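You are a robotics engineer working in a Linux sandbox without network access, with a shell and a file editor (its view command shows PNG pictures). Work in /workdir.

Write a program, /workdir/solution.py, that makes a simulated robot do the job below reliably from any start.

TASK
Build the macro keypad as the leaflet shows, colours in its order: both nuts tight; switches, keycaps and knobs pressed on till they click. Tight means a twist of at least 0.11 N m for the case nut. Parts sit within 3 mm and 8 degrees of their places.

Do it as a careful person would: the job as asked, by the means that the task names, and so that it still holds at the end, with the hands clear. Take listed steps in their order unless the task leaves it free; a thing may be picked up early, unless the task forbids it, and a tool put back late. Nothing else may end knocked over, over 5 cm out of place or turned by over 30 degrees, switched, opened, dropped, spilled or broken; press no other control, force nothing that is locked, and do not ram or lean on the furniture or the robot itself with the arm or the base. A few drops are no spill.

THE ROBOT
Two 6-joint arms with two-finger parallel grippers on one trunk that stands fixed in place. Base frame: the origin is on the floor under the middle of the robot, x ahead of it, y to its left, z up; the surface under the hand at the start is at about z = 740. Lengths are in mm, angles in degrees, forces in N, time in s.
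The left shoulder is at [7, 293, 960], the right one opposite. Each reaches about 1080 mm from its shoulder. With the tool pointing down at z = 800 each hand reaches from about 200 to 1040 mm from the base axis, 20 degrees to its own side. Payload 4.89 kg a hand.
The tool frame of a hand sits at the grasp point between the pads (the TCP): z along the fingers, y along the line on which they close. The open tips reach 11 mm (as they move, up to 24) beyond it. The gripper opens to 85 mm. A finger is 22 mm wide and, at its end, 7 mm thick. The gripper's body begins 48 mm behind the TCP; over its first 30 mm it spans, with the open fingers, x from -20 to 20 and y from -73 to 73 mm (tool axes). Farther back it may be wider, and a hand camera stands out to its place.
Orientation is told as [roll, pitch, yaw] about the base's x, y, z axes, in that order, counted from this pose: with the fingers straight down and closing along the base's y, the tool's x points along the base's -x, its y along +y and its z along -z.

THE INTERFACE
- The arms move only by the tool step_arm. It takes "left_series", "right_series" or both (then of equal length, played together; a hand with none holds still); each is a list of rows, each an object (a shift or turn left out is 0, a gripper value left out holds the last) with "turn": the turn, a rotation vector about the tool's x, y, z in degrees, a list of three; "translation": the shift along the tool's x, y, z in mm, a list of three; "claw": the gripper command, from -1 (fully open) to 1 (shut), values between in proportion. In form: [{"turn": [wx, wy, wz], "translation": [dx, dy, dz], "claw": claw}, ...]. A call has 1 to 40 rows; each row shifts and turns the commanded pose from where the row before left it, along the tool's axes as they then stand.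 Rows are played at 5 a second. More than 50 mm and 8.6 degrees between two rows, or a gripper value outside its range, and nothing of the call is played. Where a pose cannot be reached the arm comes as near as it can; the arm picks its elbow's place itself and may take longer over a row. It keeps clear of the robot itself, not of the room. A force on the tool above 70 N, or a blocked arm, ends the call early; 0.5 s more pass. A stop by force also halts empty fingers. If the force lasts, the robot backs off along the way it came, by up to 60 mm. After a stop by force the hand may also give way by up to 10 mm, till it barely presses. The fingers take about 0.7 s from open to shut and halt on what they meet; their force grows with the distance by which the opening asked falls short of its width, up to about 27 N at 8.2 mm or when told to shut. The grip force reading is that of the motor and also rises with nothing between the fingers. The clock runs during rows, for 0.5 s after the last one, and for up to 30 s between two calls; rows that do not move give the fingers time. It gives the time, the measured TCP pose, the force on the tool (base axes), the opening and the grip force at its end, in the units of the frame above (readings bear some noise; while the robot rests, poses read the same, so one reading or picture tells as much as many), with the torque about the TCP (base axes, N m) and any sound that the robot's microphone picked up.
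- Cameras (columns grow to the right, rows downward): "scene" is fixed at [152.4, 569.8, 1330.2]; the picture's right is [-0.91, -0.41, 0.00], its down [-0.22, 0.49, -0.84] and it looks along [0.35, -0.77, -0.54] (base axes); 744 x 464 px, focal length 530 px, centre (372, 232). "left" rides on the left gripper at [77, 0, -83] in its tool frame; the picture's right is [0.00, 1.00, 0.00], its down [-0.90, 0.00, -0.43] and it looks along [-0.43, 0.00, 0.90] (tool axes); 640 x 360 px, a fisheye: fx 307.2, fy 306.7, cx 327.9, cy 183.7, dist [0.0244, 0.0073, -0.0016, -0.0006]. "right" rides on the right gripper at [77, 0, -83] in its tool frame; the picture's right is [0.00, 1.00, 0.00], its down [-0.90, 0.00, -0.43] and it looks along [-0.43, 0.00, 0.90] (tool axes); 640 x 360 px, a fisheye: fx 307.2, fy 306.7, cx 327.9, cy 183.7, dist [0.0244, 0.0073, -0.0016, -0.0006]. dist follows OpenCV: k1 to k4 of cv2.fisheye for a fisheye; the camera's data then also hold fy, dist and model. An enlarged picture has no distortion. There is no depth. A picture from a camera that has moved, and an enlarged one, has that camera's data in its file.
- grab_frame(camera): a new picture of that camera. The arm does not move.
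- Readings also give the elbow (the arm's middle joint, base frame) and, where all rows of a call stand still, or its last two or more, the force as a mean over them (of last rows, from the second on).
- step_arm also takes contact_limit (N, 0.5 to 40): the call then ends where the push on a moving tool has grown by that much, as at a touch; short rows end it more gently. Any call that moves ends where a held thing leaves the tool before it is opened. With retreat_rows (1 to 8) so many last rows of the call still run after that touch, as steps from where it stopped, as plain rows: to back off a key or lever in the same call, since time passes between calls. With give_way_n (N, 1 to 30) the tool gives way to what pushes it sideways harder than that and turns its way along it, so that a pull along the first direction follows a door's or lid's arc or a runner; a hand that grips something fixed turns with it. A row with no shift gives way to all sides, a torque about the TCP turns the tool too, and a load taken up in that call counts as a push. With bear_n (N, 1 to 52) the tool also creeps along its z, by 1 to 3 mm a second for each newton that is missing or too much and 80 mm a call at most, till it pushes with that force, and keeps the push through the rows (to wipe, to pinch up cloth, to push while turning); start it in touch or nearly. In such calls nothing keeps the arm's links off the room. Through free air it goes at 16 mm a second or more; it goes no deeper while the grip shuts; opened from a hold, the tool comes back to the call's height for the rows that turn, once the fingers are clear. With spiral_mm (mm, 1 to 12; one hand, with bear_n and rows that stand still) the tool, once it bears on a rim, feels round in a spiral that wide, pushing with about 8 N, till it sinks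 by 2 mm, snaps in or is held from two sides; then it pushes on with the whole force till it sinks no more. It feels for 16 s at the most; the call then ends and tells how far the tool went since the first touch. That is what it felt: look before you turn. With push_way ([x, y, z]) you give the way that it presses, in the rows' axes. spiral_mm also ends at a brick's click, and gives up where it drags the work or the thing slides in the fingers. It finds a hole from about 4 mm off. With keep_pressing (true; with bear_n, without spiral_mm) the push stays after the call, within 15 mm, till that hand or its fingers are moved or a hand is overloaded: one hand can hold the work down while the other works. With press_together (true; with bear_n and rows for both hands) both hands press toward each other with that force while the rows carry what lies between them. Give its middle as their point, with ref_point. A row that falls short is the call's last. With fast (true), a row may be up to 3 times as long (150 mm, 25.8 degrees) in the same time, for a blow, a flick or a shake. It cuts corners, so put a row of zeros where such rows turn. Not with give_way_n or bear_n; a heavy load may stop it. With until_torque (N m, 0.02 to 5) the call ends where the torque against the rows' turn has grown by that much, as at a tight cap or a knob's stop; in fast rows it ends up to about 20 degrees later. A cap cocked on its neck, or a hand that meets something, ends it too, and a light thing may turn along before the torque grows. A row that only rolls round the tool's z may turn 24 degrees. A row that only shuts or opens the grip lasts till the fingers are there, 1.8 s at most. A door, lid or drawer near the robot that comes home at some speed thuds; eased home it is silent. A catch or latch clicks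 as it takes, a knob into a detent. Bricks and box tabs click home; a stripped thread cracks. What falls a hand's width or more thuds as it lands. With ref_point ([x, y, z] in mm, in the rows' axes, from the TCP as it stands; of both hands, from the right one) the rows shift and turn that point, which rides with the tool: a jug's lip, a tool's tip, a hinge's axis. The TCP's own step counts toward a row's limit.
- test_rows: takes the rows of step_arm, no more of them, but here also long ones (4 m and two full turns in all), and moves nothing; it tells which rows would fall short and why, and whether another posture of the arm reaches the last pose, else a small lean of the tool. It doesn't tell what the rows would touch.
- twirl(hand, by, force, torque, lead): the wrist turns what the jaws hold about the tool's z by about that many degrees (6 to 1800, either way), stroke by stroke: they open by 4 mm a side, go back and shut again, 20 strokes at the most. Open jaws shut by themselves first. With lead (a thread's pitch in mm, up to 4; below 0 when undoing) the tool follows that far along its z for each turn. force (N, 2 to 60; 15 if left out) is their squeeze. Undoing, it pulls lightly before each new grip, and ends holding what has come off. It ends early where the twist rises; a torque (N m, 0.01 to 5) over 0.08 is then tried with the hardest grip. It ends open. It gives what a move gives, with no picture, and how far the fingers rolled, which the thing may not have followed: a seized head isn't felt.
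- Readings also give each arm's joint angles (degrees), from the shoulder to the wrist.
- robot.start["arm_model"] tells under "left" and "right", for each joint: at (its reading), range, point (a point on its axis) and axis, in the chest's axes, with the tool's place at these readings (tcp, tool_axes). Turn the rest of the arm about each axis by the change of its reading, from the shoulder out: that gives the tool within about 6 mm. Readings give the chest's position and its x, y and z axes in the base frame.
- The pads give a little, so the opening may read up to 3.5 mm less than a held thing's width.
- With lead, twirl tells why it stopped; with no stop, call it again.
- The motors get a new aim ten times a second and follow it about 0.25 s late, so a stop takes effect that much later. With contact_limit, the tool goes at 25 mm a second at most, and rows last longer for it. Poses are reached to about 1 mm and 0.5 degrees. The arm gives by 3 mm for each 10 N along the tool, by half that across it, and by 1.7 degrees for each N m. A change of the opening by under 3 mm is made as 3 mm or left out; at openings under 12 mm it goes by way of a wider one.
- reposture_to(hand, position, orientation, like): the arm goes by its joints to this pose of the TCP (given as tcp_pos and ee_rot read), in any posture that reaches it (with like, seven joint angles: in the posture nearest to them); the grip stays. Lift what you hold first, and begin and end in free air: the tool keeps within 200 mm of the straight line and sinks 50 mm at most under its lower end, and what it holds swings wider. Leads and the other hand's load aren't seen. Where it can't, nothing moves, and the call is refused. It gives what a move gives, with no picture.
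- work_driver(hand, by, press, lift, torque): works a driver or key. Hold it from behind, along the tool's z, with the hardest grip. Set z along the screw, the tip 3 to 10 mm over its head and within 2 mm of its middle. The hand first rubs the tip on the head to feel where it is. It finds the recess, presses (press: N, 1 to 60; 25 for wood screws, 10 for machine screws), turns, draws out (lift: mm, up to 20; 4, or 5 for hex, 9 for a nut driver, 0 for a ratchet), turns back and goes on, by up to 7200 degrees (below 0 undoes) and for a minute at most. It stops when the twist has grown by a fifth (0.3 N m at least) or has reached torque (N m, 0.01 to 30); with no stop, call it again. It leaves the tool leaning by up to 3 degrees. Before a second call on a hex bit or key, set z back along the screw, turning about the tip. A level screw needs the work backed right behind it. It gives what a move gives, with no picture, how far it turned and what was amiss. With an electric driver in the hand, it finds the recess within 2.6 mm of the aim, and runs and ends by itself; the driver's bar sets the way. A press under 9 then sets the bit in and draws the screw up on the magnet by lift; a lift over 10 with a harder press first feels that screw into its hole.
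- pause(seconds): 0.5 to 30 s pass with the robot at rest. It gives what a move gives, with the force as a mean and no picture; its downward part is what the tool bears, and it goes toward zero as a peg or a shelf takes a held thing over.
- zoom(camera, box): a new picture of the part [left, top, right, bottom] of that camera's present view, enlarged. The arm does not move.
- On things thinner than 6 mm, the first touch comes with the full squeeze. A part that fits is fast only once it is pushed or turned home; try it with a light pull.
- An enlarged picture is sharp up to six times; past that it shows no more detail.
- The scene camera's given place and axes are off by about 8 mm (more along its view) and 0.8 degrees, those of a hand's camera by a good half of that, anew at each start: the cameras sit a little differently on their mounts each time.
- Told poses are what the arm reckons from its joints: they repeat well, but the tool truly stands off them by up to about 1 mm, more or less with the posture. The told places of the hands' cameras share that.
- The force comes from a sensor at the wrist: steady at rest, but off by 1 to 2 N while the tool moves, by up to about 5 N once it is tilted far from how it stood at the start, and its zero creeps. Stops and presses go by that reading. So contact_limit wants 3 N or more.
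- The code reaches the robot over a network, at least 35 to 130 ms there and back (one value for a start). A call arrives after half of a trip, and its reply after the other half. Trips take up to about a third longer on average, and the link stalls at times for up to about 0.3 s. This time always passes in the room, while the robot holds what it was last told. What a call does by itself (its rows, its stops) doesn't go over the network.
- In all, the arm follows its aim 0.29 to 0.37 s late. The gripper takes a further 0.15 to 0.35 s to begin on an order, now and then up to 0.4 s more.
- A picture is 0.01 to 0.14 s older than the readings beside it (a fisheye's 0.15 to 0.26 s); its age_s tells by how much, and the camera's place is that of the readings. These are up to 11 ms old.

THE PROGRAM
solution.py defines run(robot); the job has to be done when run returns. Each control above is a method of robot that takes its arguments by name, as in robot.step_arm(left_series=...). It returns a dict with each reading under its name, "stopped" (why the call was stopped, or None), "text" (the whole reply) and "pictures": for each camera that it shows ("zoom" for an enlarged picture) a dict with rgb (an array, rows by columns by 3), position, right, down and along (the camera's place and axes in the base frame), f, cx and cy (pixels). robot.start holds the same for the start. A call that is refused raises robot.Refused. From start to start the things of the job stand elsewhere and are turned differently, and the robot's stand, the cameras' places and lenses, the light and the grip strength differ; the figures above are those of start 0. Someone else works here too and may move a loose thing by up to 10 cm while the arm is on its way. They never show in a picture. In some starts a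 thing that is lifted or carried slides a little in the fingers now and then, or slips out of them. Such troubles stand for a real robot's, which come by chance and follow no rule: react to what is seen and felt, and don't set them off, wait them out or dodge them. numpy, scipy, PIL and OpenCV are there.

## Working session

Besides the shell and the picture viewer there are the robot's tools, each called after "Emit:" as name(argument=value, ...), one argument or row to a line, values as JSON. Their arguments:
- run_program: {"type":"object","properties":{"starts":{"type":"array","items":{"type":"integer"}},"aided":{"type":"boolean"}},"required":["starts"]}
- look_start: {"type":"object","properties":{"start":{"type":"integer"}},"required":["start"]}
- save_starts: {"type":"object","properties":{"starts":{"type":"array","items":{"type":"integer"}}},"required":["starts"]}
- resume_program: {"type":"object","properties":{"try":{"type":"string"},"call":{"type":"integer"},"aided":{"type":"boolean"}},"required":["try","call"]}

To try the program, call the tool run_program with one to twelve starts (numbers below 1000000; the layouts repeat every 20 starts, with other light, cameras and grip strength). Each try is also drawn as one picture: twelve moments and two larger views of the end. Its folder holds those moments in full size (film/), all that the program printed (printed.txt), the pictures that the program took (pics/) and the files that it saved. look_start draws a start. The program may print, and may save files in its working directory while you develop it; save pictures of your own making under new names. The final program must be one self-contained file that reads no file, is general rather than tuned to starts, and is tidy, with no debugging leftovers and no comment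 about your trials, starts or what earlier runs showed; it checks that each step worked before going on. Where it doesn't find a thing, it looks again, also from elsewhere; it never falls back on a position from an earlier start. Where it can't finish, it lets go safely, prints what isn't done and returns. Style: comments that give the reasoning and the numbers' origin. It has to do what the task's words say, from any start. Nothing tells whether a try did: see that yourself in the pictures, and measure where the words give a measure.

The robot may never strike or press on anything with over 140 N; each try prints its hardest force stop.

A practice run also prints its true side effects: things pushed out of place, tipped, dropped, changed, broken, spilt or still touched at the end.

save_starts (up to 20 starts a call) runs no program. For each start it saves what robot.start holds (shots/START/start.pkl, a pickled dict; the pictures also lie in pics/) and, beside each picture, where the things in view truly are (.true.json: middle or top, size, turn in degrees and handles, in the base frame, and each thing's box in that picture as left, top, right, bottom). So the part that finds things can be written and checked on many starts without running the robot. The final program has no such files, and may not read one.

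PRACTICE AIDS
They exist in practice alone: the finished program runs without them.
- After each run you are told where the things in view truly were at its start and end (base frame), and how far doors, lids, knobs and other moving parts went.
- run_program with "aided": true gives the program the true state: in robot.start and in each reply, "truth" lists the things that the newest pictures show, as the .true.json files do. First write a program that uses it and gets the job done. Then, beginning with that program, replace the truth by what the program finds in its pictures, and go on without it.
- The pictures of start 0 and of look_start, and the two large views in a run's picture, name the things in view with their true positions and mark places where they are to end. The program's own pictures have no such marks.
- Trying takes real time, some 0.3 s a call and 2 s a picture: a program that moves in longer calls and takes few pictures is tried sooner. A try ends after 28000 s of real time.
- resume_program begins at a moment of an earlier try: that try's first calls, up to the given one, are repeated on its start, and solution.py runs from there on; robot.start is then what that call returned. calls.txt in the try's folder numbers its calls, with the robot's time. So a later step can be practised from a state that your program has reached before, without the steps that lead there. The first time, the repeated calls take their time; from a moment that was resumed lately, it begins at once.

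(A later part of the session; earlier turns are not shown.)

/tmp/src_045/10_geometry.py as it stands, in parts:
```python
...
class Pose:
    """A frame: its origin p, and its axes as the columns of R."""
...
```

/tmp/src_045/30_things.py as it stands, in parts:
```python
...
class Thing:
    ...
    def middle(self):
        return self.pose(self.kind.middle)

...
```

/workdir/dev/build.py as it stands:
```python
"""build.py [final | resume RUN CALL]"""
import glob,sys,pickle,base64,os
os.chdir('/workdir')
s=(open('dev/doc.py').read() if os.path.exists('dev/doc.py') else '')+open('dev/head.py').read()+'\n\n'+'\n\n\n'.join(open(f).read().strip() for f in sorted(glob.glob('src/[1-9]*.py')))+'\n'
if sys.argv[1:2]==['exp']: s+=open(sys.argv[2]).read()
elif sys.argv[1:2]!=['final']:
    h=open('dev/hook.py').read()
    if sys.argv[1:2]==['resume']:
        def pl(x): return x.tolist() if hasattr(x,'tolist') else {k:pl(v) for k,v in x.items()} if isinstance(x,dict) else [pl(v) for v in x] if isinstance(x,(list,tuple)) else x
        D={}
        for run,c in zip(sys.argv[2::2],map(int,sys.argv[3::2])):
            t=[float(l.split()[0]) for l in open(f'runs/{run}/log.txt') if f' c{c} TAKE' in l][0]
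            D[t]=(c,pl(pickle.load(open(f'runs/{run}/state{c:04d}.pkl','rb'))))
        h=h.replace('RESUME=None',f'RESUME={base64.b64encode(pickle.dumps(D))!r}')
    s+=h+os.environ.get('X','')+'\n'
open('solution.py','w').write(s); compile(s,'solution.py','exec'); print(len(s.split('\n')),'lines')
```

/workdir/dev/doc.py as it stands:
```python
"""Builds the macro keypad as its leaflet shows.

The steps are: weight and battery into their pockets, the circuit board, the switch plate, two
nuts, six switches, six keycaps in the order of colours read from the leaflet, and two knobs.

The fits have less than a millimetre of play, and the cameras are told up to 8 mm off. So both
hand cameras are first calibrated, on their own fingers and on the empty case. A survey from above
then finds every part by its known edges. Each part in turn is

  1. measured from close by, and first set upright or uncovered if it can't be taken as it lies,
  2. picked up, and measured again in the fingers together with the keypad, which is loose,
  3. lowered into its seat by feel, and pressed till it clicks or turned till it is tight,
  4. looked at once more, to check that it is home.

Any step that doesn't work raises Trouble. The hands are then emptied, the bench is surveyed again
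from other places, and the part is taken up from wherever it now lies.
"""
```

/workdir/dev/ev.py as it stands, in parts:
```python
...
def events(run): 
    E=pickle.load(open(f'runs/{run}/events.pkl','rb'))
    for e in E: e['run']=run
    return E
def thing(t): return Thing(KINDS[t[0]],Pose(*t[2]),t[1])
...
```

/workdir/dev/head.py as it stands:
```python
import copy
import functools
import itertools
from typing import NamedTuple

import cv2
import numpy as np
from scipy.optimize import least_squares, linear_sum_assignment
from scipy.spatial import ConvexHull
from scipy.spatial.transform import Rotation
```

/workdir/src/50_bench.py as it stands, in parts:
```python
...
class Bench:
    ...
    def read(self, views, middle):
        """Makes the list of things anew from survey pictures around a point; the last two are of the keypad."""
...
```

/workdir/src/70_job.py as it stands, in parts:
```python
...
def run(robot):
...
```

```bash
cd /workdir; sed -n 1,80p src/30_things.py; for d in runs/0[34]*; do n=$(grep -c "pick switch" $d/log.txt); m=$(grep "closed to .* at the switch" $d/log.txt | awk '{print $8}' | tr '\n' ' '); [ -n "$m" ] && echo $d $n $m; done; cat runs/0[34]*/log.txt | grep -c "pick switch"
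```

```text
# ---------------------------------------------------------------------------------------------
# The things of the job. Sizes were measured in enlarged pictures. Each frame has its origin
# under the middle of the thing, z up and y along its length, as it stands in the keypad.
# ---------------------------------------------------------------------------------------------

TABLE_Z = 740.2
MAT_Z = 748.2

# Places in the case's frame. The studs stand off the middle line, so board and plate are keyed.
STUDS = [(8, 108), (8, -108)]
SHAFTS = [(0, -46), (0, -77)]
KEYS = [(0, 80 - 19.05 * k) for k in range(6)]  # the usual key pitch, from the end without knobs
POCKETS = {"weight": (0, 45), "battery": (0, -45)}
POCKET_Z, BOARD_Z, PLATE_Z, RIM_Z, PLATE_TOP, STUD_TOP, SHAFT_TOP = 5.2, 15.4, 17.0, 20.3, 25.0, 33.2, 36.4

# Hues after white balance.
CAP_HUES = {"red": 3, "orange": 26, "yellow": 51, "green": 129, "blue": 221, "white": None}


class Kind(Shape):
    """A shape with what else is known of such things.

    period: the turn about z after which it is the same again (0 if it is round).
    tilts: the tilts at which it can lie still on a flat floor.
    """

    def __init__(self, name, solids, marks=(), step=1.0, walls=None, period=360, tilts=(0,), hue=None):
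        super().__init__(solids, marks, step, walls)
        self.name, self.period, self.tilts, self.hue = name, period, tilts, hue
        self.flip = Pose(2 * self.middle * Z, turn(Y * 180))  # turns it over in its place


def pin(bottom, top, at=(0, 0)):
    """A stud or a shaft: 6 mm thick, with a chamfer."""
    return [circle(3, bottom, at), circle(3, top - 2, at), circle(2.1, top, at)]


STUD_RODS = [pin(BOARD_Z, STUD_TOP, at) for at in STUDS]
PINS = Kind("pins", STUD_RODS + [pin(PLATE_TOP, SHAFT_TOP, at) for at in SHAFTS])  # all that passes the plate
SHAFT = Kind("shaft", [pin(PLATE_TOP - 1, SHAFT_TOP)], [circle(2.1, SHAFT_TOP)], step=0.5)
CASE = Kind("case", [[rectangle(27.6, 125.5, 0, 3), rectangle(30.7, 128.6, 18.6, 4.5),
                      rectangle(29.7, 127.6, RIM_Z, 4)]] + STUD_RODS,
            [rectangle(22.6, 120.6, RIM_Z), rectangle(15.5, 28.5, BOARD_Z, at=POCKETS["weight"]),
             rectangle(16.5, 23.5, BOARD_Z, at=POCKETS["battery"])], step=2, hue=222,
            walls=[block(27, 125, 0, BOARD_Z - 2.5, 1)] + STUD_RODS  # a low floor, so that the pockets show
            + [[rectangle(2.5, 125.5, 0, at=(25.1 * s, 0)), rectangle(4, 128, 20.2, at=(26.6 * s, 0))] for s in (1, -1)]
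            + [[rectangle(27.6, 2.5, 0, at=(0, 123 * s)), rectangle(30, 4, 20.2, at=(0, 124.6 * s))] for s in (1, -1)])
BOARD = Kind("board", [block(22, 120, 0, 1.6, 0.1, 1.5)]
             + [rod(r, 1.6, top, at, 0.6) for at in SHAFTS for r, top in ((6, 8.6), (3, 20.6))],
             [circle(3.3, 1.6, at) for at in STUDS] + [rectangle(7, 7, 1.6, at=at) for at in KEYS],
             step=1.5, hue=136)
PLATE = Kind("plate", [block(22, 120, 0, 8, 0.5, 1.5)],
             [rectangle(21.75, 119.75, 7.85)] + [circle(3.3, 8, at) for at in STUDS]
             + [circle(7.1, 8, at) for at in SHAFTS] + [rectangle(7.05, 7.05, 8, at=at) for at in KEYS], step=1.5,
             walls=[[box((7.05 * s, 22 * s), (-120, 120), (0, 8))] for s in (1, -1)]  # the last two key holes are open
             + [[box((-8, 8), ends, (0, 8))] for ends in ((-120, -22.3), (-8.2, -3.25), (10.85, 120))])
PLATE_HOLES = Kind("holes", [rod(1, 0, 8)], PLATE.marks[1:], step=1.5)
STUD_HOLES = Kind("holes", [rod(0.1, 0, 0.1)], [circle(3.3, z, at) for at in STUDS for z in (0, 8)], step=0.7)
WEIGHT = Kind("weight", [block(15, 28, 0, 10, 0.6)], [rectangle(14.7, 27.7, 9.8)], step=1.5, period=180, hue=44)
BATTERY = Kind("battery", [block(16, 23, 0, 10, 0.8)], [rectangle(15.6, 22.6, 9.7)], step=1.5, hue=165)
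LABEL_ENDS = box(np.arange(2, 8, 0.3), np.r_[-17:-11.5:0.3, 12:17.3:0.3], [10])  # of the battery's longer line of print
CREASE = np.vstack([np.linspace((x - 12, -22.4, 10), (x + 12, 22.4, 10), 60) for x in (-0.5, 0.5)])
NUT = Kind("nut", [rod(6.8, 0, 6), [circle(8.5, 5.8), circle(8.9, 6.5), circle(8.9, 15.2), circle(8.2, 16)]],
           [circle(3.35, 16), circle(3.35, 0)], period=0, tilts=(0, 90, 180))
SWITCH = Kind("switch", [[rectangle(5.9, 5.9, 0)] + [rectangle(6.9, 6.9, z, 1, corner_points=2) for z in (1, 8)],
                         block(7.8, 7.8, 8, 9, 0.2, 0.8), block(7, 7, 8.4, 14, 0.6, 1.4),
                         block(3.5, 3.5, 13.9, 14.1, 0.05), rod(2, 14, 18)],
              step=0.8, period=90, tilts=(0, 80, 100, 140))
SWITCH_COLOURS = [(30, 30, 30)] * 2 + [(200, 200, 200)] + [(170, 50, 50)] * 2  # of its solids
CAP = Kind("cap", [[rectangle(9, 9, 0, 1.4), rectangle(9, 9, 6, 1.6), rectangle(7, 7, 12, 1.7)]],
           [rectangle(3.3, 3.3, 0, 0.5), rectangle(9, 9, 0, 1.4), rectangle(7, 7, 12, 1.7)],
           period=90, tilts=(0, 90, 108, 180))
KNOB = Kind("knob", [[circle(9.7, 0), circle(9.75, 14), circle(7.5, 16.3), circle(4.5, 18.1), circle(1, 18.9)]],
            [circle(3.7, 0), circle(9.7, 0), circle(9.75, 14)], period=0, tilts=(0, 90, 180))
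MAT = Kind("mat", [block(144, 329, 0, 8, 0.5, 8)], step=6, period=180)
# The leaflet leans back by 30 degrees from its foot, which lies on the frame's y axis.
LEAFLET = Kind("leaflet", [[rectangle(150, 210, 0, at=(150, 0)), rectangle(2, 210, 260, at=(152, 0))]], step=4)
SMALL = (NUT, SWITCH, CAP, KNOB)


runs/030_start31 8 0
runs/031_start34 11 0
runs/031_start35 18 4
runs/035_start63 8 4 3
runs/045_start76 9 4
runs/046_start76 3 4
353grep: runs/036_start14/log.txt: No such file or directory
grep: runs/036_start14/log.txt: No such file or directory
grep: runs/037_start14/log.txt: No such file or directory
grep: runs/037_start14/log.txt: No such file or directory
grep: runs/039_start21/log.txt: No such file or directory
grep: runs/039_start21/log.txt: No such file or directory
grep: runs/039_start25/log.txt: No such file or directory
grep: runs/039_start25/log.txt: No such file or directory
grep: runs/039_start31/log.txt: No such file or directory
grep: runs/039_start31/log.txt: No such file or directory
grep: runs/039_start36/log.txt: No such file or directory
grep: runs/039_start36/log.txt: No such file or directory
```

```bash
cd /workdir; python dev/build.py; df -h /workdir | tail -1
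```

```text
2315 lines
/dev/vda        252G   11G   71G  14% /
```

Emit:
run_program(
  starts=[105,116,117,114,111,103,115],
)

```text
start 105: the program ran to its end; ended at 1248 s after 549 calls; force stops 0; side effects: none; picture: runs/047_start105/film.png
truly, at the start (base frame, mm): brass weight middle [764.0, 277.0, 753.0], turned -154.0 degrees; battery pack middle [760.0, 393.0, 750.0], turned 91.0 degrees; circuit board middle [735.0, 164.0, 768.0], turned -83.0 degrees; switch plate middle [780.0, 81.0, 752.0], turned -86.0 degrees; case nut middle [675.0, -131.0, 756.0], turned 152.0 degrees; case nut middle [724.0, -256.0, 756.0], turned 85.0 degrees; keypad switch middle [536.0, 379.0, 757.0], turned -7.0 degrees; keypad switch middle [621.0, 231.0, 757.0], turned 174.0 degrees; keypad switch middle [611.0, 332.0, 757.0], turned -120.0 degrees; keypad switch middle [491.0, 325.0, 749.0], turned 50.0 degrees; keypad switch middle [425.0, 171.0, 749.0], turned 29.0 degrees; keypad switch middle [499.0, 148.0, 748.0], turned -152.0 degrees; red blank keycap middle [596.0, -229.0, 754.0], turned 169.0 degrees; orange blank keycap middle [536.0, -211.0, 754.0], turned 4.0 degrees; yellow blank keycap middle [626.0, -147.0, 754.0], turned -103.0 degrees; green blank keycap middle [507.0, -261.0, 746.0], turned -85.0 degrees
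truly, at the end (base frame, mm): brass weight middle [609.0, 99.0, 758.0], turned -91.0 degrees; battery pack middle [608.0, 8.0, 758.0], turned -90.0 degrees; circuit board middle [608.0, 54.0, 774.0], turned -90.0 degrees; switch plate middle [609.0, 54.0, 769.0], turned -90.0 degrees; case nut middle [617.0, 162.0, 781.0], turned 140.0 degrees; case nut middle [616.0, -54.0, 781.0], turned 49.0 degrees; keypad switch middle [609.0, 134.0, 774.0], turned -90.0 degrees; keypad switch middle [609.0, 115.0, 774.0], turned 90.0 degrees; keypad switch middle [609.0, 77.0, 774.0], turned 90.0 degrees; keypad switch middle [609.0, 58.0, 774.0], turned -90.0 degrees; keypad switch middle [609.0, 96.0, 774.0], turned -90.0 degrees; keypad switch middle [609.0, 39.0, 774.0], turned 89.0 degrees; red blank keycap middle [609.0, 134.0, 786.0], turned -90.0 degrees; orange blank keycap middle [609.0, 115.0, 786.0], turned -90.0 degrees; yellow blank keycap middle [609.0, 96.0, 786.0], turned 179.0 degrees; green blank keycap middle [609.0, 77.0, 786.0], turned -1.0 degrees
built 20 sim 1247.6

start 116: the program ran to its end; ended at 1712 s after 740 calls; force stops 0; side effects: none; picture: runs/047_start116/film.png
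truly, at the start (base frame, mm): brass weight middle [795.0, 21.0, 753.0], turned 179.0 degrees; circuit board middle [801.0, 65.0, 769.0], turned -90.0 degrees; switch plate middle [879.0, -147.0, 752.0], turned -90.0 degrees; case nut middle [929.0, -292.0, 749.0], turned -91.0 degrees; case nut middle [885.0, -412.0, 756.0], turned -114.0 degrees; keypad switch middle [630.0, 109.0, 757.0], turned 49.0 degrees; keypad switch middle [548.0, -65.0, 749.0], turned 141.0 degrees; keypad switch middle [516.0, -14.0, 749.0], turned 28.0 degrees; keypad switch middle [639.0, -54.0, 757.0], turned -52.0 degrees; keypad switch middle [478.0, 22.0, 749.0], turned -172.0 degrees; keypad switch middle [589.0, 186.0, 749.0], turned -166.0 degrees; red blank keycap middle [597.0, -363.0, 746.0], turned -115.0 degrees; orange blank keycap middle [737.0, -382.0, 754.0], turned -27.0 degrees; yellow blank keycap middle [589.0, -417.0, 746.0], turned 84.0 degrees; green blank keycap middle [660.0, -445.0, 754.0], turned 155.0 degrees; blue blank keycap middle [697.0, -356.0, 754.0], turned 128.0 degrees
truly, at the end (base frame, mm): brass weight middle [710.0, -101.0, 758.0], turned -90.0 degrees; circuit board middle [710.0, -146.0, 774.0], turned -90.0 degrees; switch plate middle [710.0, -146.0, 769.0], turned -90.0 degrees; case nut middle [718.0, -254.0, 781.0], turned 169.0 degrees; case nut middle [718.0, -38.0, 781.0], turned -114.0 degrees; keypad switch middle [710.0, -123.0, 774.0], turned -90.0 degrees; keypad switch middle [710.0, -104.0, 774.0], turned 0.0 degrees; keypad switch middle [710.0, -85.0, 774.0], turned -90.0 degrees; keypad switch middle [710.0, -66.0, 774.0], turned 0.0 degrees; keypad switch middle [710.0, -142.0, 774.0], turned 90.0 degrees; keypad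 switch middle [710.0, -161.0, 774.0], turned 91.0 degrees; red blank keycap middle [710.0, -66.0, 786.0], turned -90.0 degrees; orange blank keycap middle [710.0, -85.0, 786.0], turned -90.0 degrees; yellow blank keycap middle [710.0, -104.0, 786.0], turned 0.0 degrees; green blank keycap middle [710.0, -123.0, 786.0], turned 90.0 degrees; blue blank keycap middle [710.0, -142.0, 786.0], turned 90.0 degrees
plate, attempt 1: the plate has slid in the fingers
plate, attempt 2: the plate left the fingers
red cap, attempt 1: the red cap left the fingers
built 20 sim 1712.2

start 117: the program ran to its end; ended at 1570 s after 654 calls; force stops 0; side effects: mp switch1 on the floor; picture: runs/047_start117/film.png
truly, at the start (base frame, mm): brass weight middle [695.0, -30.0, 753.0], turned 83.0 degrees; battery pack middle [682.0, 153.0, 753.0], turned -70.0 degrees; circuit board middle [669.0, 27.0, 766.0], turned -74.0 degrees; switch plate middle [740.0, -200.0, 752.0], turned -87.0 degrees; case nut middle [747.0, -367.0, 756.0], turned -45.0 degrees; case nut middle [740.0, -476.0, 756.0], turned -11.0 degrees; keypad switch middle [430.0, 109.0, 749.0], turned -38.0 degrees; keypad switch middle [486.0, 8.0, 757.0], turned 2.0 degrees; keypad switch middle [458.0, 49.0, 749.0], turned -5.0 degrees; keypad switch middle [544.0, 79.0, 757.0], turned -53.0 degrees; keypad switch middle [457.0, -38.0, 749.0], turned -15.0 degrees; keypad switch middle [507.0, 132.0, 757.0], turned 0.0 degrees; red blank keycap middle [464.0, -354.0, 753.0], turned -50.0 degrees; orange blank keycap middle [456.0, -404.0, 746.0], turned 161.0 degrees; yellow blank keycap middle [457.0, -458.0, 750.0], turned -63.0 degrees; green blank keycap middle [509.0, -451.0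, 754.0], turned 53.0 degrees
truly, at the end (base frame, mm): battery pack middle [558.0, -191.0, 758.0], turned -90.0 degrees; circuit board middle [558.0, -146.0, 774.0], turned -90.0 degrees; switch plate middle [559.0, -146.0, 769.0], turned -90.0 degrees; case nut middle [567.0, -38.0, 781.0], turned -23.0 degrees; case nut middle [566.0, -254.0, 781.0], turned -28.0 degrees; keypad switch middle [559.0, -123.0, 774.0], turned -180.0 degrees; keypad switch middle [-62.0, -467.0, 8.0], turned 157.0 degrees; keypad switch middle [559.0, -104.0, 774.0], turned -90.0 degrees; keypad switch middle [559.0, -66.0, 774.0], turned 0.0 degrees; keypad switch middle [559.0, -85.0, 774.0], turned -90.0 degrees; keypad switch middle [559.0, -142.0, 774.0], turned -91.0 degrees; red blank keycap middle [464.0, -353.0, 752.0], turned -47.0 degrees; orange blank keycap middle [456.0, -404.0, 746.0], turned 161.0 degrees; yellow blank keycap middle [456.0, -459.0, 749.0], turned -62.0 degrees; green blank keycap middle [510.0, -451.0, 754.0], turned 53.0 degrees; blue blank keycap middle [513.0, -343.0, 754.0], turned 30.0 degrees
board, attempt 1: the board isn't where it was
switch, attempt 1: the fingers closed to 4 mm at the switch
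switch, attempt 1: the switch left the fingers
switch, attempt 1: no switch is to be seen
switch, attempt 2: no switch is to be seen
switch, attempt 3: no switch is to be seen
switch, attempt 4: no switch is to be seen
switch, attempt 5: no switch is to be seen
switch, attempt 6: no switch is to be seen
switch, attempt 7: no switch is to be seen
switch, attempt 8: no switch is to be seen
switch, attempt 9: no switch is to be seen
switch, attempt 10: no switch is to be seen
Stopped because no switch is to be seen. Not built in: switch, red cap, orange cap, yellow cap, green cap, blue cap, white cap, knob, knob.
built 11 sim 1569.5

start 114: the program ran to its end; ended at 1251 s after 533 calls; force stops 0; side effects: none; picture: runs/047_start114/film.png
truly, at the start (base frame, mm): brass weight middle [714.0, 84.0, 753.0], turned -140.0 degrees; battery pack middle [775.0, 228.0, 753.0], turned -48.0 degrees; circuit board middle [754.0, -102.0, 768.0], turned -71.0 degrees; switch plate middle [779.0, -97.0, 752.0], turned -90.0 degrees; case nut middle [711.0, -276.0, 756.0], turned 99.0 degrees; case nut middle [876.0, -357.0, 748.0], turned 10.0 degrees; keypad switch middle [421.0, 231.0, 749.0], turned 160.0 degrees; keypad switch middle [393.0, 113.0, 749.0], turned 131.0 degrees; keypad switch middle [601.0, 76.0, 757.0], turned -178.0 degrees; keypad switch middle [532.0, 113.0, 757.0], turned 50.0 degrees; keypad switch middle [505.0, 29.0, 748.0], turned 95.0 degrees; keypad switch middle [529.0, 195.0, 757.0], turned -127.0 degrees; red blank keycap middle [476.0, -287.0, 746.0], turned -20.0 degrees; orange blank keycap middle [504.0, -385.0, 746.0], turned -102.0 degrees; yellow blank keycap middle [379.0, -412.0, 746.0], turned -4.0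 degrees; green blank keycap middle [533.0, -289.0, 754.0], turned 64.0 degrees
truly, at the end (base frame, mm): brass weight middle [609.0, -51.0, 758.0], turned -90.0 degrees; battery pack middle [609.0, -141.0, 758.0], turned -90.0 degrees; circuit board middle [609.0, -96.0, 774.0], turned -91.0 degrees; switch plate middle [609.0, -96.0, 769.0], turned -91.0 degrees; case nut middle [618.0, 12.0, 781.0], turned 79.0 degrees; case nut middle [616.0, -204.0, 781.0], turned -28.0 degrees; keypad switch middle [609.0, -54.0, 774.0], turned 90.0 degrees; keypad switch middle [609.0, -92.0, 774.0], turned 89.0 degrees; keypad switch middle [610.0, -15.0, 774.0], turned -90.0 degrees; keypad switch middle [610.0, -34.0, 774.0], turned -90.0 degrees; keypad switch middle [609.0, -111.0, 774.0], turned 90.0 degrees; keypad switch middle [609.0, -73.0, 774.0], turned 179.0 degrees; red blank keycap middle [610.0, -15.0, 786.0], turned 90.0 degrees; orange blank keycap middle [610.0, -34.0, 786.0], turned -1.0 degrees; yellow blank keycap middle [609.0, -54.0, 786.0], turned -90.0 degrees; green blank keycap middle [609.0, -73.0, 786.0], turned -1.0 degrees
built 20 sim 1250.5

start 111: the program ran to its end; ended at 1415 s after 622 calls; force stops 0; side effects: none; picture: runs/047_start111/film.png
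truly, at the start (base frame, mm): brass weight middle [804.0, 191.0, 753.0], turned -9.0 degrees; battery pack middle [784.0, 320.0, 753.0], turned 180.0 degrees; circuit board middle [848.0, 192.0, 767.0], turned -96.0 degrees; switch plate middle [879.0, 3.0, 752.0], turned -90.0 degrees; case nut middle [822.0, -158.0, 756.0], turned -80.0 degrees; case nut middle [771.0, -319.0, 756.0], turned -101.0 degrees; keypad switch middle [622.0, 119.0, 757.0], turned -99.0 degrees; keypad switch middle [635.0, 300.0, 757.0], turned 137.0 degrees; keypad switch middle [694.0, 199.0, 757.0], turned 28.0 degrees; keypad switch middle [535.0, 114.0, 749.0], turned 51.0 degrees; keypad switch middle [565.0, 180.0, 749.0], turned -75.0 degrees; keypad switch middle [690.0, 251.0, 757.0], turned 29.0 degrees; red blank keycap middle [465.0, -89.0, 746.0], turned 18.0 degrees; orange blank keycap middle [658.0, -239.0, 754.0], turned -93.0 degrees; yellow blank keycap middle [585.0, -203.0, 746.0], turned -169.0 degrees; green blank keycap middle [641.0, -188.0, 754.0], turned 89.0 degrees
truly, at the end (base frame, mm): brass weight middle [709.0, 47.0, 758.0], turned -90.0 degrees; battery pack middle [708.0, -42.0, 758.0], turned -91.0 degrees; circuit board middle [708.0, 3.0, 774.0], turned -90.0 degrees; switch plate middle [708.0, 2.0, 769.0], turned -90.0 degrees; case nut middle [716.0, 111.0, 781.0], turned -84.0 degrees; case nut middle [716.0, -105.0, 781.0], turned -100.0 degrees; keypad switch middle [708.0, 82.0, 774.0], turned 0.0 degrees; keypad switch middle [708.0, 44.0, 774.0], turned 90.0 degrees; keypad switch middle [708.0, 25.0, 774.0], turned -90.0 degrees; keypad switch middle [708.0, 63.0, 774.0], turned -90.0 degrees; keypad switch middle [708.0,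 6.0, 774.0], turned 180.0 degrees; keypad switch middle [708.0, -13.0, 774.0], turned -90.0 degrees; red blank keycap middle [708.0, 82.0, 786.0], turned 0.0 degrees; orange blank keycap middle [708.0, 63.0, 786.0], turned -180.0 degrees; yellow blank keycap middle [708.0, 44.0, 786.0], turned 90.0 degrees; green blank keycap middle [708.0, 25.0, 786.0], turned 0.0 degrees
board, attempt 1: the board left the fingers
built 20 sim 1415.3

start 103: the program ran to its end; ended at 1388 s after 614 calls; force stops 0; side effects: none; picture: runs/047_start103/film.png
truly, at the start (base frame, mm): brass weight middle [785.0, -10.0, 753.0], turned 176.0 degrees; battery pack middle [870.0, 227.0, 753.0], turned -111.0 degrees; circuit board middle [801.0, -47.0, 769.0], turned -90.0 degrees; switch plate middle [879.0, -47.0, 752.0], turned -90.0 degrees; case nut middle [874.0, -201.0, 756.0], turned -33.0 degrees; case nut middle [880.0, -363.0, 756.0], turned -99.0 degrees; keypad switch middle [711.0, 267.0, 757.0], turned 130.0 degrees; keypad switch middle [681.0, 117.0, 757.0], turned -10.0 degrees; keypad switch middle [715.0, 117.0, 757.0], turned 141.0 degrees; keypad switch middle [625.0, 244.0, 757.0], turned -26.0 degrees; keypad switch middle [585.0, 124.0, 749.0], turned 51.0 degrees; keypad switch middle [625.0, 175.0, 757.0], turned 151.0 degrees; red blank keycap middle [619.0, -109.0, 754.0], turned -23.0 degrees; orange blank keycap middle [466.0, -267.0, 746.0], turned -131.0 degrees; yellow blank keycap middle [651.0, -175.0, 754.0], turned 130.0 degrees; green blank keycap middle [625.0, -343.0, 754.0], turned -127.0 degrees
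truly, at the end (base frame, mm): brass weight middle [708.0, 1.0, 758.0], turned 90.0 degrees; battery pack middle [708.0, -90.0, 758.0], turned -90.0 degrees; circuit board middle [708.0, -44.0, 774.0], turned -90.0 degrees; switch plate middle [708.0, -44.0, 769.0], turned -90.0 degrees; case nut middle [715.0, 63.0, 781.0], turned -32.0 degrees; case nut middle [716.0, -153.0, 781.0], turned -131.0 degrees; keypad switch middle [708.0, -59.0, 774.0], turned 0.0 degrees; keypad switch middle [708.0, -2.0, 774.0], turned -179.0 degrees; keypad switch middle [708.0, 36.0, 774.0], turned -179.0 degrees; keypad switch middle [708.0, -21.0, 774.0], turned -90.0 degrees; keypad switch middle [708.0, 17.0, 774.0], turned -90.0 degrees; keypad switch middle [708.0, -40.0, 774.0], turned 90.0 degrees; red blank keycap middle [708.0, 36.0, 786.0], turned -90.0 degrees; orange blank keycap middle [708.0, 17.0, 786.0], turned 90.0 degrees; yellow blank keycap middle [708.0, -2.0, 786.0], turned 1.0 degrees; green blank keycap middle [708.0, -21.0, 786.0], turned -180.0 degrees
weight, attempt 1: the weight isn't where it was
switch, attempt 1: the fingers closed to 4 mm at the switch
built 20 sim 1388.0

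start 115: the program ran to its end; ended at 1327 s after 572 calls; force stops 0; side effects: none; picture: runs/047_start115/film.png
truly, at the start (base frame, mm): brass weight middle [638.0, 208.0, 753.0], turned 92.0 degrees; battery pack middle [749.0, 288.0, 753.0], turned 40.0 degrees; circuit board middle [653.0, 99.0, 769.0], turned 90.0 degrees; switch plate middle [725.0, -27.0, 752.0], turned -103.0 degrees; case nut middle [635.0, -149.0, 756.0], turned 67.0 degrees; case nut middle [667.0, -233.0, 756.0], turned -97.0 degrees; keypad switch middle [458.0, 283.0, 749.0], turned -180.0 degrees; keypad switch middle [562.0, 156.0, 757.0], turned 66.0 degrees; keypad switch middle [429.0, 172.0, 749.0], turned 179.0 degrees; keypad switch middle [484.0, 249.0, 757.0], turned 73.0 degrees; keypad switch middle [527.0, 161.0, 757.0], turned -173.0 degrees; keypad switch middle [503.0, 116.0, 757.0], turned 57.0 degrees; red blank keycap middle [515.0, -276.0, 754.0], turned 78.0 degrees; orange blank keycap middle [408.0, -184.0, 746.0], turned -161.0 degrees; yellow blank keycap middle [459.0, -238.0, 750.0], turned 78.0 degrees; green blank keycap middle [499.0, -82.0, 754.0], turned 177.0 degrees
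truly, at the end (base frame, mm): brass weight middle [559.0, 47.0, 758.0], turned 90.0 degrees; battery pack middle [559.0, -42.0, 758.0], turned -90.0 degrees; circuit board middle [560.0, 2.0, 774.0], turned -90.0 degrees; switch plate middle [559.0, 2.0, 769.0], turned -90.0 degrees; case nut middle [567.0, 110.0, 781.0], turned 70.0 degrees; case nut middle [567.0, -106.0, 781.0], turned -126.0 degrees; keypad switch middle [559.0, 63.0, 774.0], turned 91.0 degrees; keypad switch middle [559.0, 6.0, 774.0], turned -90.0 degrees; keypad switch middle [559.0, 25.0, 774.0], turned 91.0 degrees; keypad switch middle [559.0, -13.0, 774.0], turned 1.0 degrees; keypad switch middle [559.0, 44.0, 774.0], turned 90.0 degrees; keypad switch middle [559.0, 82.0, 774.0], turned 180.0 degrees; red blank keycap middle [559.0, 82.0, 786.0], turned -180.0 degrees; orange blank keycap middle [559.0, 63.0, 786.0], turned 90.0 degrees; yellow blank keycap middle [559.0, 44.0, 786.0], turned 0.0 degrees; green blank keycap middle [559.0, 25.0, 786.0], turned 90.0 degrees
weight, attempt 1: the weight left the fingers
built 20 sim 1327.2
```

```bash
cd /workdir; grep -n -m1 "TAKE switch" runs/047_start117/log.txt; grep -v "keypad q" runs/047_start117/log.txt | awk '/TAKE switch/{f=1} f' | cut -c1-190 | head -105; grep -B5 -A6 "closed to" runs/047_start103/log.txt | cut -c1-170
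```

```text
115:   769 c271 TAKE switch
   769 c271 TAKE switch
   774 c275    fit switch [486.1   7.6 748.2] y1.5 t0.0 s1.84 d [-0.38 -1.09  0.  ] 3.7s
   774 c275   pick switch right [486.1   7.6 782.5] y1.5 t0.0 w 14 gap 4 risk 3.9
   782 c277    feel left 0.7 F [-0.3 -0.3  0.2] off [ 0.44 -0.5 ] 
   783 c278 TROUBLE the fingers closed to 4 mm at the switch
   809 c303 survey [ 558.5 -146.3  748.2] y-0.2 t0.0 {'kno': 2, 'blu': 1, 'swi': 6, 'ora': 1, 'whi': 1, 'gre': 1, 'red': 1, 'yel': 1}
   809 c303 TAKE switch
   843 c307    fit switch [544.1  78.6 748.2] y37.0 t0.0 s1.71 d [-0.24 -0.47  0.  ] 3.3s
   843 c307   pick switch right [544.1  78.6 782.5] y37.0 t0.0 w 14 gap 4 risk 3.8
   850 c309    feel left 0.1 F [-0.2 -0.3  0.6] off [0.56 0.1 ] 
   853 c311    picked w 14.0
   856 c314    check_hold switch q0.86 d [-0.31 -0.03  0.  ] rot [ 0.03 -0.73 -0.01]
   856 c314    check_hold switch q0.87 d [-0.31 -0.03  0.01] rot [ 0.03 -0.69 -0.01]
   856 c314    room switch 2.02
   859 c315    feel left 0.9 F [ 0.3 -0.3  1.6] off [-0.76  0.21]  at [ 0.32 79.24 29.9 ] r 90
   861 c316    feel left 1.5 F [-0.3  0.7  4.1] off [-0.06  0.1 ]  at [-0.02 79.88 18.6 ] r 90
   863 c317    ! step_arm None heard: snap 
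   863 c317    press 22 sank 1.4 F [-4.7 -1.8 22.7]
   866 c320    seat_error switch q0.88 d [0.04 0.01 0.59] rot [-0.11  0.05 -0.34]
   870 c322 TAKE switch
   875 c326    fit switch [457.2 -37.9 740.2] y74.1 t0.0 s1.64 d [-0.23 -0.35  0.  ] 3.7s
   875 c326   pick switch right [459.6 -38.6 774.5] y-15.9 t0.0 w 14 gap 4 risk 4.0
   882 c328    feel left -0.2 F [-0.1 -0.5  1.4] off [0.14 0.35] 
   885 c330    picked w 14.0
   888 c333    check_hold switch q0.86 d [ 0.04 -0.02 -0.  ] rot [ 0.26 -0.92 -0.14]
   888 c333    check_hold switch q0.86 d [ 0.13 -0.01 -0.13] rot [ 0.27 -0.94 -0.15]
   888 c333    room switch 1.92
   891 c334    feel left 0.4 F [ 0.4 -0.2  1.3] off [-0.16  0.19]  at [-0.2  61.23 29.41] r -90
   894 c335    feel left 1.2 F [2.4 0.5 3. ] off [ 0.35 -0.22]  at [ 0.46 60.43 18.29] r -90
   895 c336    ! step_arm None heard: snap 
   895 c336    press 22 sank 1.2 F [-2.8 -2.  22.4]
   899 c339    seat_error switch q0.86 d [ 0.18 -0.01  0.48] rot [-0.01  0.25 -0.28]
   902 c341 TAKE switch
   907 c345    fit switch [458.   48.3 740.2] y84.8 t0.0 s1.75 d [-0.53 -0.65 -0.  ] 4.7s
   907 c345   pick switch right [460.5  48.1 774.5] y-5.2 t0.0 w 14 gap 4 risk 4.0
   914 c347    feel left 0.0 F [ 0.1 -0.9  1.1] off [-0.58  0.52] 
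   917 c349    picked w 14.0
   921 c352    check_hold switch q0.87 d [ 0.45 -0.05 -0.  ] rot [ 0.27 -0.61 -0.12]
   921 c352    check_hold switch q0.87 d [ 0.59 -0.04 -0.21] rot [ 0.25 -0.61 -0.12]
   921 c352    room switch 2.12
   924 c353    feel left 0.4 F [-0.3 -0.5  0.8] off [0.33 0.14]  at [ 0.04 41.57 29.4 ] r -90
   927 c354    feel left 1.4 F [ 0.5 -3.6  2.7] off [ 0.34 -0.25]  at [ 0.14 41.38 18.49] r -90
   928 c355    ! step_arm None heard: snap 
   928 c355    press 22 sank 1.4 F [-5.4 -5.9 22.7]
   932 c358    seat_error switch q0.87 d [ 0.05 -0.01  0.46] rot [-0.01  0.2  -0.05]
   935 c360 TAKE switch
   941 c364    fit switch [486.6   2.5 748.2] y1.3 t0.0 s1.71 d [-0.33 -0.49 -0.  ] 5.0s
   941 c364   pick switch right [486.5   5.  782.5] y91.3 t0.0 w 14 gap 4 risk 4.0
   949 c366    feel left 0.6 F [0.2 0.1 0.7] off [0.36 0.08] 
   952 c368    picked w 14.0
   956 c369    ! step_arm stopped in row 20 (right hand): the held thing left the tool; the commanded pose is now the measured one heard: thud 
   957 c370 TROUBLE the switch left the fingers
   961 c371    ! step_arm None heard: thud, thud 
   979 c393 survey [ 558.7 -146.1  748.2] y-0.2 t0.0 {'kno': 2, 'blu': 1, 'ora': 1, 'swi': 2, 'whi': 1, 'gre': 1, 'red': 1, 'yel': 1}
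  1012 c395    stray switch ['switch'] 0.62 [-20.  85.  33.] 0
  1012 c395 TAKE switch
  1016 c399    fit switch [429.6 108.  740.2] y52.3 t0.0 s1.71 d [-0.69 -0.88  0.  ] 3.1s
  1016 c399   pick switch right [431.1 109.9 774.5] y52.3 t0.0 w 14 gap 4 risk 3.8
  1024 c401    feel left 0.1 F [ 0.1 -0.6  1.1] off [0.31 0.46] 
  1027 c403    picked w 14.0
  1032 c406    check_hold switch q0.86 d [-0.13 -0.05 -0.  ] rot [ 0.33 -0.48 -0.21]
  1032 c406    check_hold switch q0.86 d [-0.08 -0.05 -0.08] rot [ 0.33 -0.46 -0.21]
  1032 c406    room switch 2.12
  1035 c407    feel left 0.9 F [ 0.2 -0.7  1.2] off [0.08 0.49]  at [-0.37 22.72 29.9 ] r -90
  1037 c408    feel left 1.4 F [-0.5  0.   1.7] off [-0.02  0.19] stop at [-0.07 22.82 18.5 ] r -90
  1039 c409    ! step_arm None heard: snap 
  1039 c409    press 22 sank 1.4 F [-5.3 -2.4 20.9]
  1043 c412    seat_error switch q0.88 d [0.05 0.03 0.44] rot [-0.01  0.23  0.17]
  1046 c414 TAKE switch
  1051 c418    fit switch [506.9 131.7 748.2] y0.2 t0.0 s1.72 d [-1.32 -0.71  0.  ] 3.5s
  1051 c418   pick switch right [509.4 131.7 782.5] y0.2 t0.0 w 14 gap 4 risk 3.9
  1058 c420    feel left 0.2 F [ 0.1 -0.3  0.8] off [-0.08 -0.19] 
  1061 c422    picked w 14.0
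  1065 c425    check_hold switch q0.87 d [-0.36  0.01 -0.  ] rot [-0.05 -0.38  0.01]
  1065 c425    check_hold switch q0.87 d [-0.23  0.02 -0.18] rot [-0.04 -0.39  0.01]
  1065 c425    room switch 2.02
  1068 c426    feel left -1.1 F [-0.1 -0.6  0.8] off [-0.21  0.19]  at [-0.05  4.13 27.91] r -91
  1070 c427    feel left 1.5 F [ 0.3 -0.1  2.1] off [-0.22 -0.02] stop at [ 0.15  4.07 18.6 ] r -91
  1072 c428    ! step_arm None heard: snap 
  1072 c428    press 22 sank 1.4 F [-4.9 -2.3 20.5]
  1075 c431    seat_error switch q0.87 d [0.05 0.02 0.53] rot [-0.    0.24 -0.38]
  1079 c433 TAKE switch
  1079 c433 TROUBLE no switch is to be seen
  1099 c455 survey [ 558.8 -146.3  748.2] y-0.2 t0.0 {'kno': 2, 'blu': 1, 'ora': 1, 'gre': 1, 'whi': 1, 'red': 1, 'yel': 1}
  1131 c457    stray switch ['switch'] 0.83 [-15.  48.  33.] 0
  1131 c457 TAKE switch
  1131 c457 TROUBLE no switch is to be seen
  1150 c479 survey [ 559.2 -146.2  748.2] y-0.1 t0.0 {'kno': 2, 'blu': 1, 'ora': 1, 'gre': 1, 'red': 1, 'yel': 1, 'whi': 1}
  1187 c482    stray switch ['switch'] 0.63 [ 17. -63.  33.] 0
  1187 c482 TAKE switch
  1187 c482 TROUBLE no switch is to be seen
  1208 c504 survey [ 559.  -146.5  748.2] y-0.3 t0.0 {'kno': 2, 'blu': 1, 'ora': 1, 'gre': 1, 'red': 1, 'whi': 1, 'yel': 1}
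  1240 c506    stray switch ['switch'] 0.9 [-15.  49.  33.] 0
  1240 c506 TAKE switch
  1240 c506 TROUBLE no switch is to be seen
  1259 c528 survey [ 559.3 -146.   748.2] y-0.0 t0.0 {'kno': 2, 'blu': 1, 'gre': 1, 'ora': 1, 'whi': 1, 'red': 1, 'yel': 1}
  1296 c531    stray switch ['switch'] 0.95 [-15.  52.  33.] 0
  1296 c531 TAKE switch
  1296 c531 TROUBLE no switch is to be seen
  1316 c553 survey [ 558.6 -146.2  748.2] y-0.1 t0.0 {'kno': 2, 'blu': 1, 'ora': 1, 'whi': 1, 'gre': 1, 'red': 1, 'yel': 1}
  1348 c555    stray switch ['switch'] 0.43 [-20.  62.  33.] 0
  1348 c555 TAKE switch
  1348 c555 TROUBLE no switch is to be seen
  1368 c577 survey [ 559.  -146.2  748.2] y-0.1 t0.0 {'kno': 2, 'blu': 1, 'ora': 1, 'gre': 1, 'red': 1, 'yel': 1, 'whi': 1}
  1405 c580    stray switch ['switch'] 0.62 [-16.  58.  33.] 0
   816 c292    keypad q0.68 d [-0.52  0.48] [706.3 -44.  748.2] y0.4 t0.0
   816 c292 TAKE switch
   821 c296    fit switch [680.2 117.8 748.2] y80.4 t0.0 s1.70 d [-0.71  0.05  0.  ] 3.2s
   821 c296   pick switch right [682.6 117.4 782.5] y-9.6 t0.0 w 14 gap 4 risk 4.0
   828 c298    feel left 0.2 F [ 1.1  0.6 -0.1] off [ 0.67 -0.04] 
   830 c299 TROUBLE the fingers closed to 4 mm at the switch
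   855 c324 survey [706.7 -44.1 748.2] y0.3 t0.0 {'kno': 2, 'yel': 1, 'ora': 1, 'swi': 5, 'red': 1, 'gre': 1, 'blu': 1, 'whi': 1}
   855 c324 TAKE switch
   889 c328    fit switch [584.3 123.5 740.2] y51.2 t0.0 s1.62 d [-0.98 -0.52 -0.  ] 3.3s
   889 c328   pick switch right [585.9 125.4 774.5] y51.2 t0.0 w 14 gap 4 risk 3.8
   896 c330    feel left -0.6 F [ 0.5 -0.1  0.6] off [-0.65  0.53] 
   899 c332    picked w 14.0
```

```bash
cd /workdir; export OMP_NUM_THREADS=1 OPENBLAS_NUM_THREADS=1; cat > /tmp/s2.py <<'E'
import sys; sys.argv=['x']; exec(open('dev/ev.py').read())
import re,os
np.set_printoptions(precision=0,suppress=True,linewidth=200)
for f in sorted(glob.glob('runs/02[2-9]_*/log.txt')+glob.glob('runs/0[34]*/log.txt')):
    L=open(f).read().split('\n'); run=f.split('/')[1]
    if any('DROP' in l for l in L): continue
    E=None
    for i,l in enumerate(L):
        m=re.search(r'c(\d+) TROUBLE the (.*(?:cap|switch|knob|nut)) left the fingers',l)
        if not m: continue
        c=int(m[1]); name=m[2]
        pk=[x for x in L[:i] if '  pick ' in x][-1]; p=np.array(re.search(r'\[(.*?)\]',pk)[1].split(),float)
        row=[x for x in L[i-3:i] if 'left the tool' in x]; row=re.search(r'row (\d+)',row[-1])[1]+(' thud' if 'thud' in row[-1] else '') if row else '-'
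        since=c-int(pk.split()[1][1:])
        E=E or events(run)
        b=[e for e in E if e['views'][-1]['id']<c][-1]; a=[e for e in E if e['views'][-1]['id']>c and e['tag']!='survey']
        if not a: print(run,name,'no later'); continue
        old=[thing(t) for t in b['things'] if np.linalg.norm(thing(t).middle[:2]-p[:2])>8]; new=[thing(t) for t in a[0]['things']]
        new=[t for t in new if str(t)==name and all(np.linalg.norm(t.middle-o.middle)>10 for o in old if str(o)==name)]
        k=Pose(*b['keypad']).p; d=k[:2]-p[:2]
        out=[]
        for t in new:
            s=np.clip((t.middle[:2]-p[:2])@d/(d@d),0,1); out.append((t.middle,'dseg',round(np.linalg.norm(t.middle[:2]-p[:2]-s*d)),'s',round(s,2),'tilt',round(t.pose.tilt)))
        print(run[:3],run[9:],name,'calls',since,'row',row,*[x for o in out for x in o])
E
python /tmp/s2.py; ls runs/047_start117/film | head -20
```

```text
025 13 switch calls 4 row 3 [339. 189. 749.] dseg 3 s 0.0 tilt 0
026 12 switch calls 5 row 7 [563.  77. 749.] dseg 6 s 0.34 tilt 0
026 16 nut calls 4 row 3 [ 929. -286.  749.] dseg 4 s 0.01 tilt 90
026 16 switch calls 5 row 19 [ 508. -143.  749.] dseg 117 s 0.43 tilt 0
030 31 switch calls 6 row 8 [752. 161. 756.] dseg 79 s 0.52 tilt 80
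030 31 switch calls 9 row 5
035 57 switch calls 6 row 8 [376.  31. 748.] dseg 85 s 0.16 tilt 80
035 57 switch calls 5 row 5 [512. 171. 756.] dseg 39 s 0.0 tilt 80
035 59 red cap calls 6 row 7 thud [515. -99. 754.] dseg 0 s 0.44 tilt 0
035 63 green cap calls 9 row - [709. -22. 786.] dseg 22 s 1.0 tilt 0
038 22 orange cap calls 6 row 10 thud [ 502. -192.  754.] dseg 13 s 0.4 tilt 0
038 25 nut calls 5 row 5 [ 733. -249.  757.] dseg 11 s 0.01 tilt 90
042 49 nut calls 5 row 5 [ 754. -321.  756.] dseg 3 s 0.0 tilt 0
042 49 nut calls 5 row 5 [ 821. -446.  756.] dseg 0 s 0.0 tilt 0
043 50 red cap calls 6 row 4 [ 511. -188.  749.] dseg 40 s 0.0 tilt 108
043 50 yellow cap calls 6 row 6 [ 602. -178.  757.] dseg 27 s 0.26 tilt 108
045 76 switch calls 6 row 19 thud [ 578. -128.  748.] dseg 120 s 0.79 tilt 80
045 94 switch calls 5 row 5 [500. 221. 748.] dseg 42 s 0.0 tilt 80
047 116 red cap calls 6 row 18 thud [598. -53. 749.] dseg 145 s 1.0 tilt 90
047 117 switch calls 6 row 20 thud
00_0s.png
01_26s.png
02_64s.png
03_122s.png
04_162s.png
05_227s.png
06_336s.png
07_487s.png
08_730s.png
09_935s.png
10_1348s.png
11_1570s.png
```

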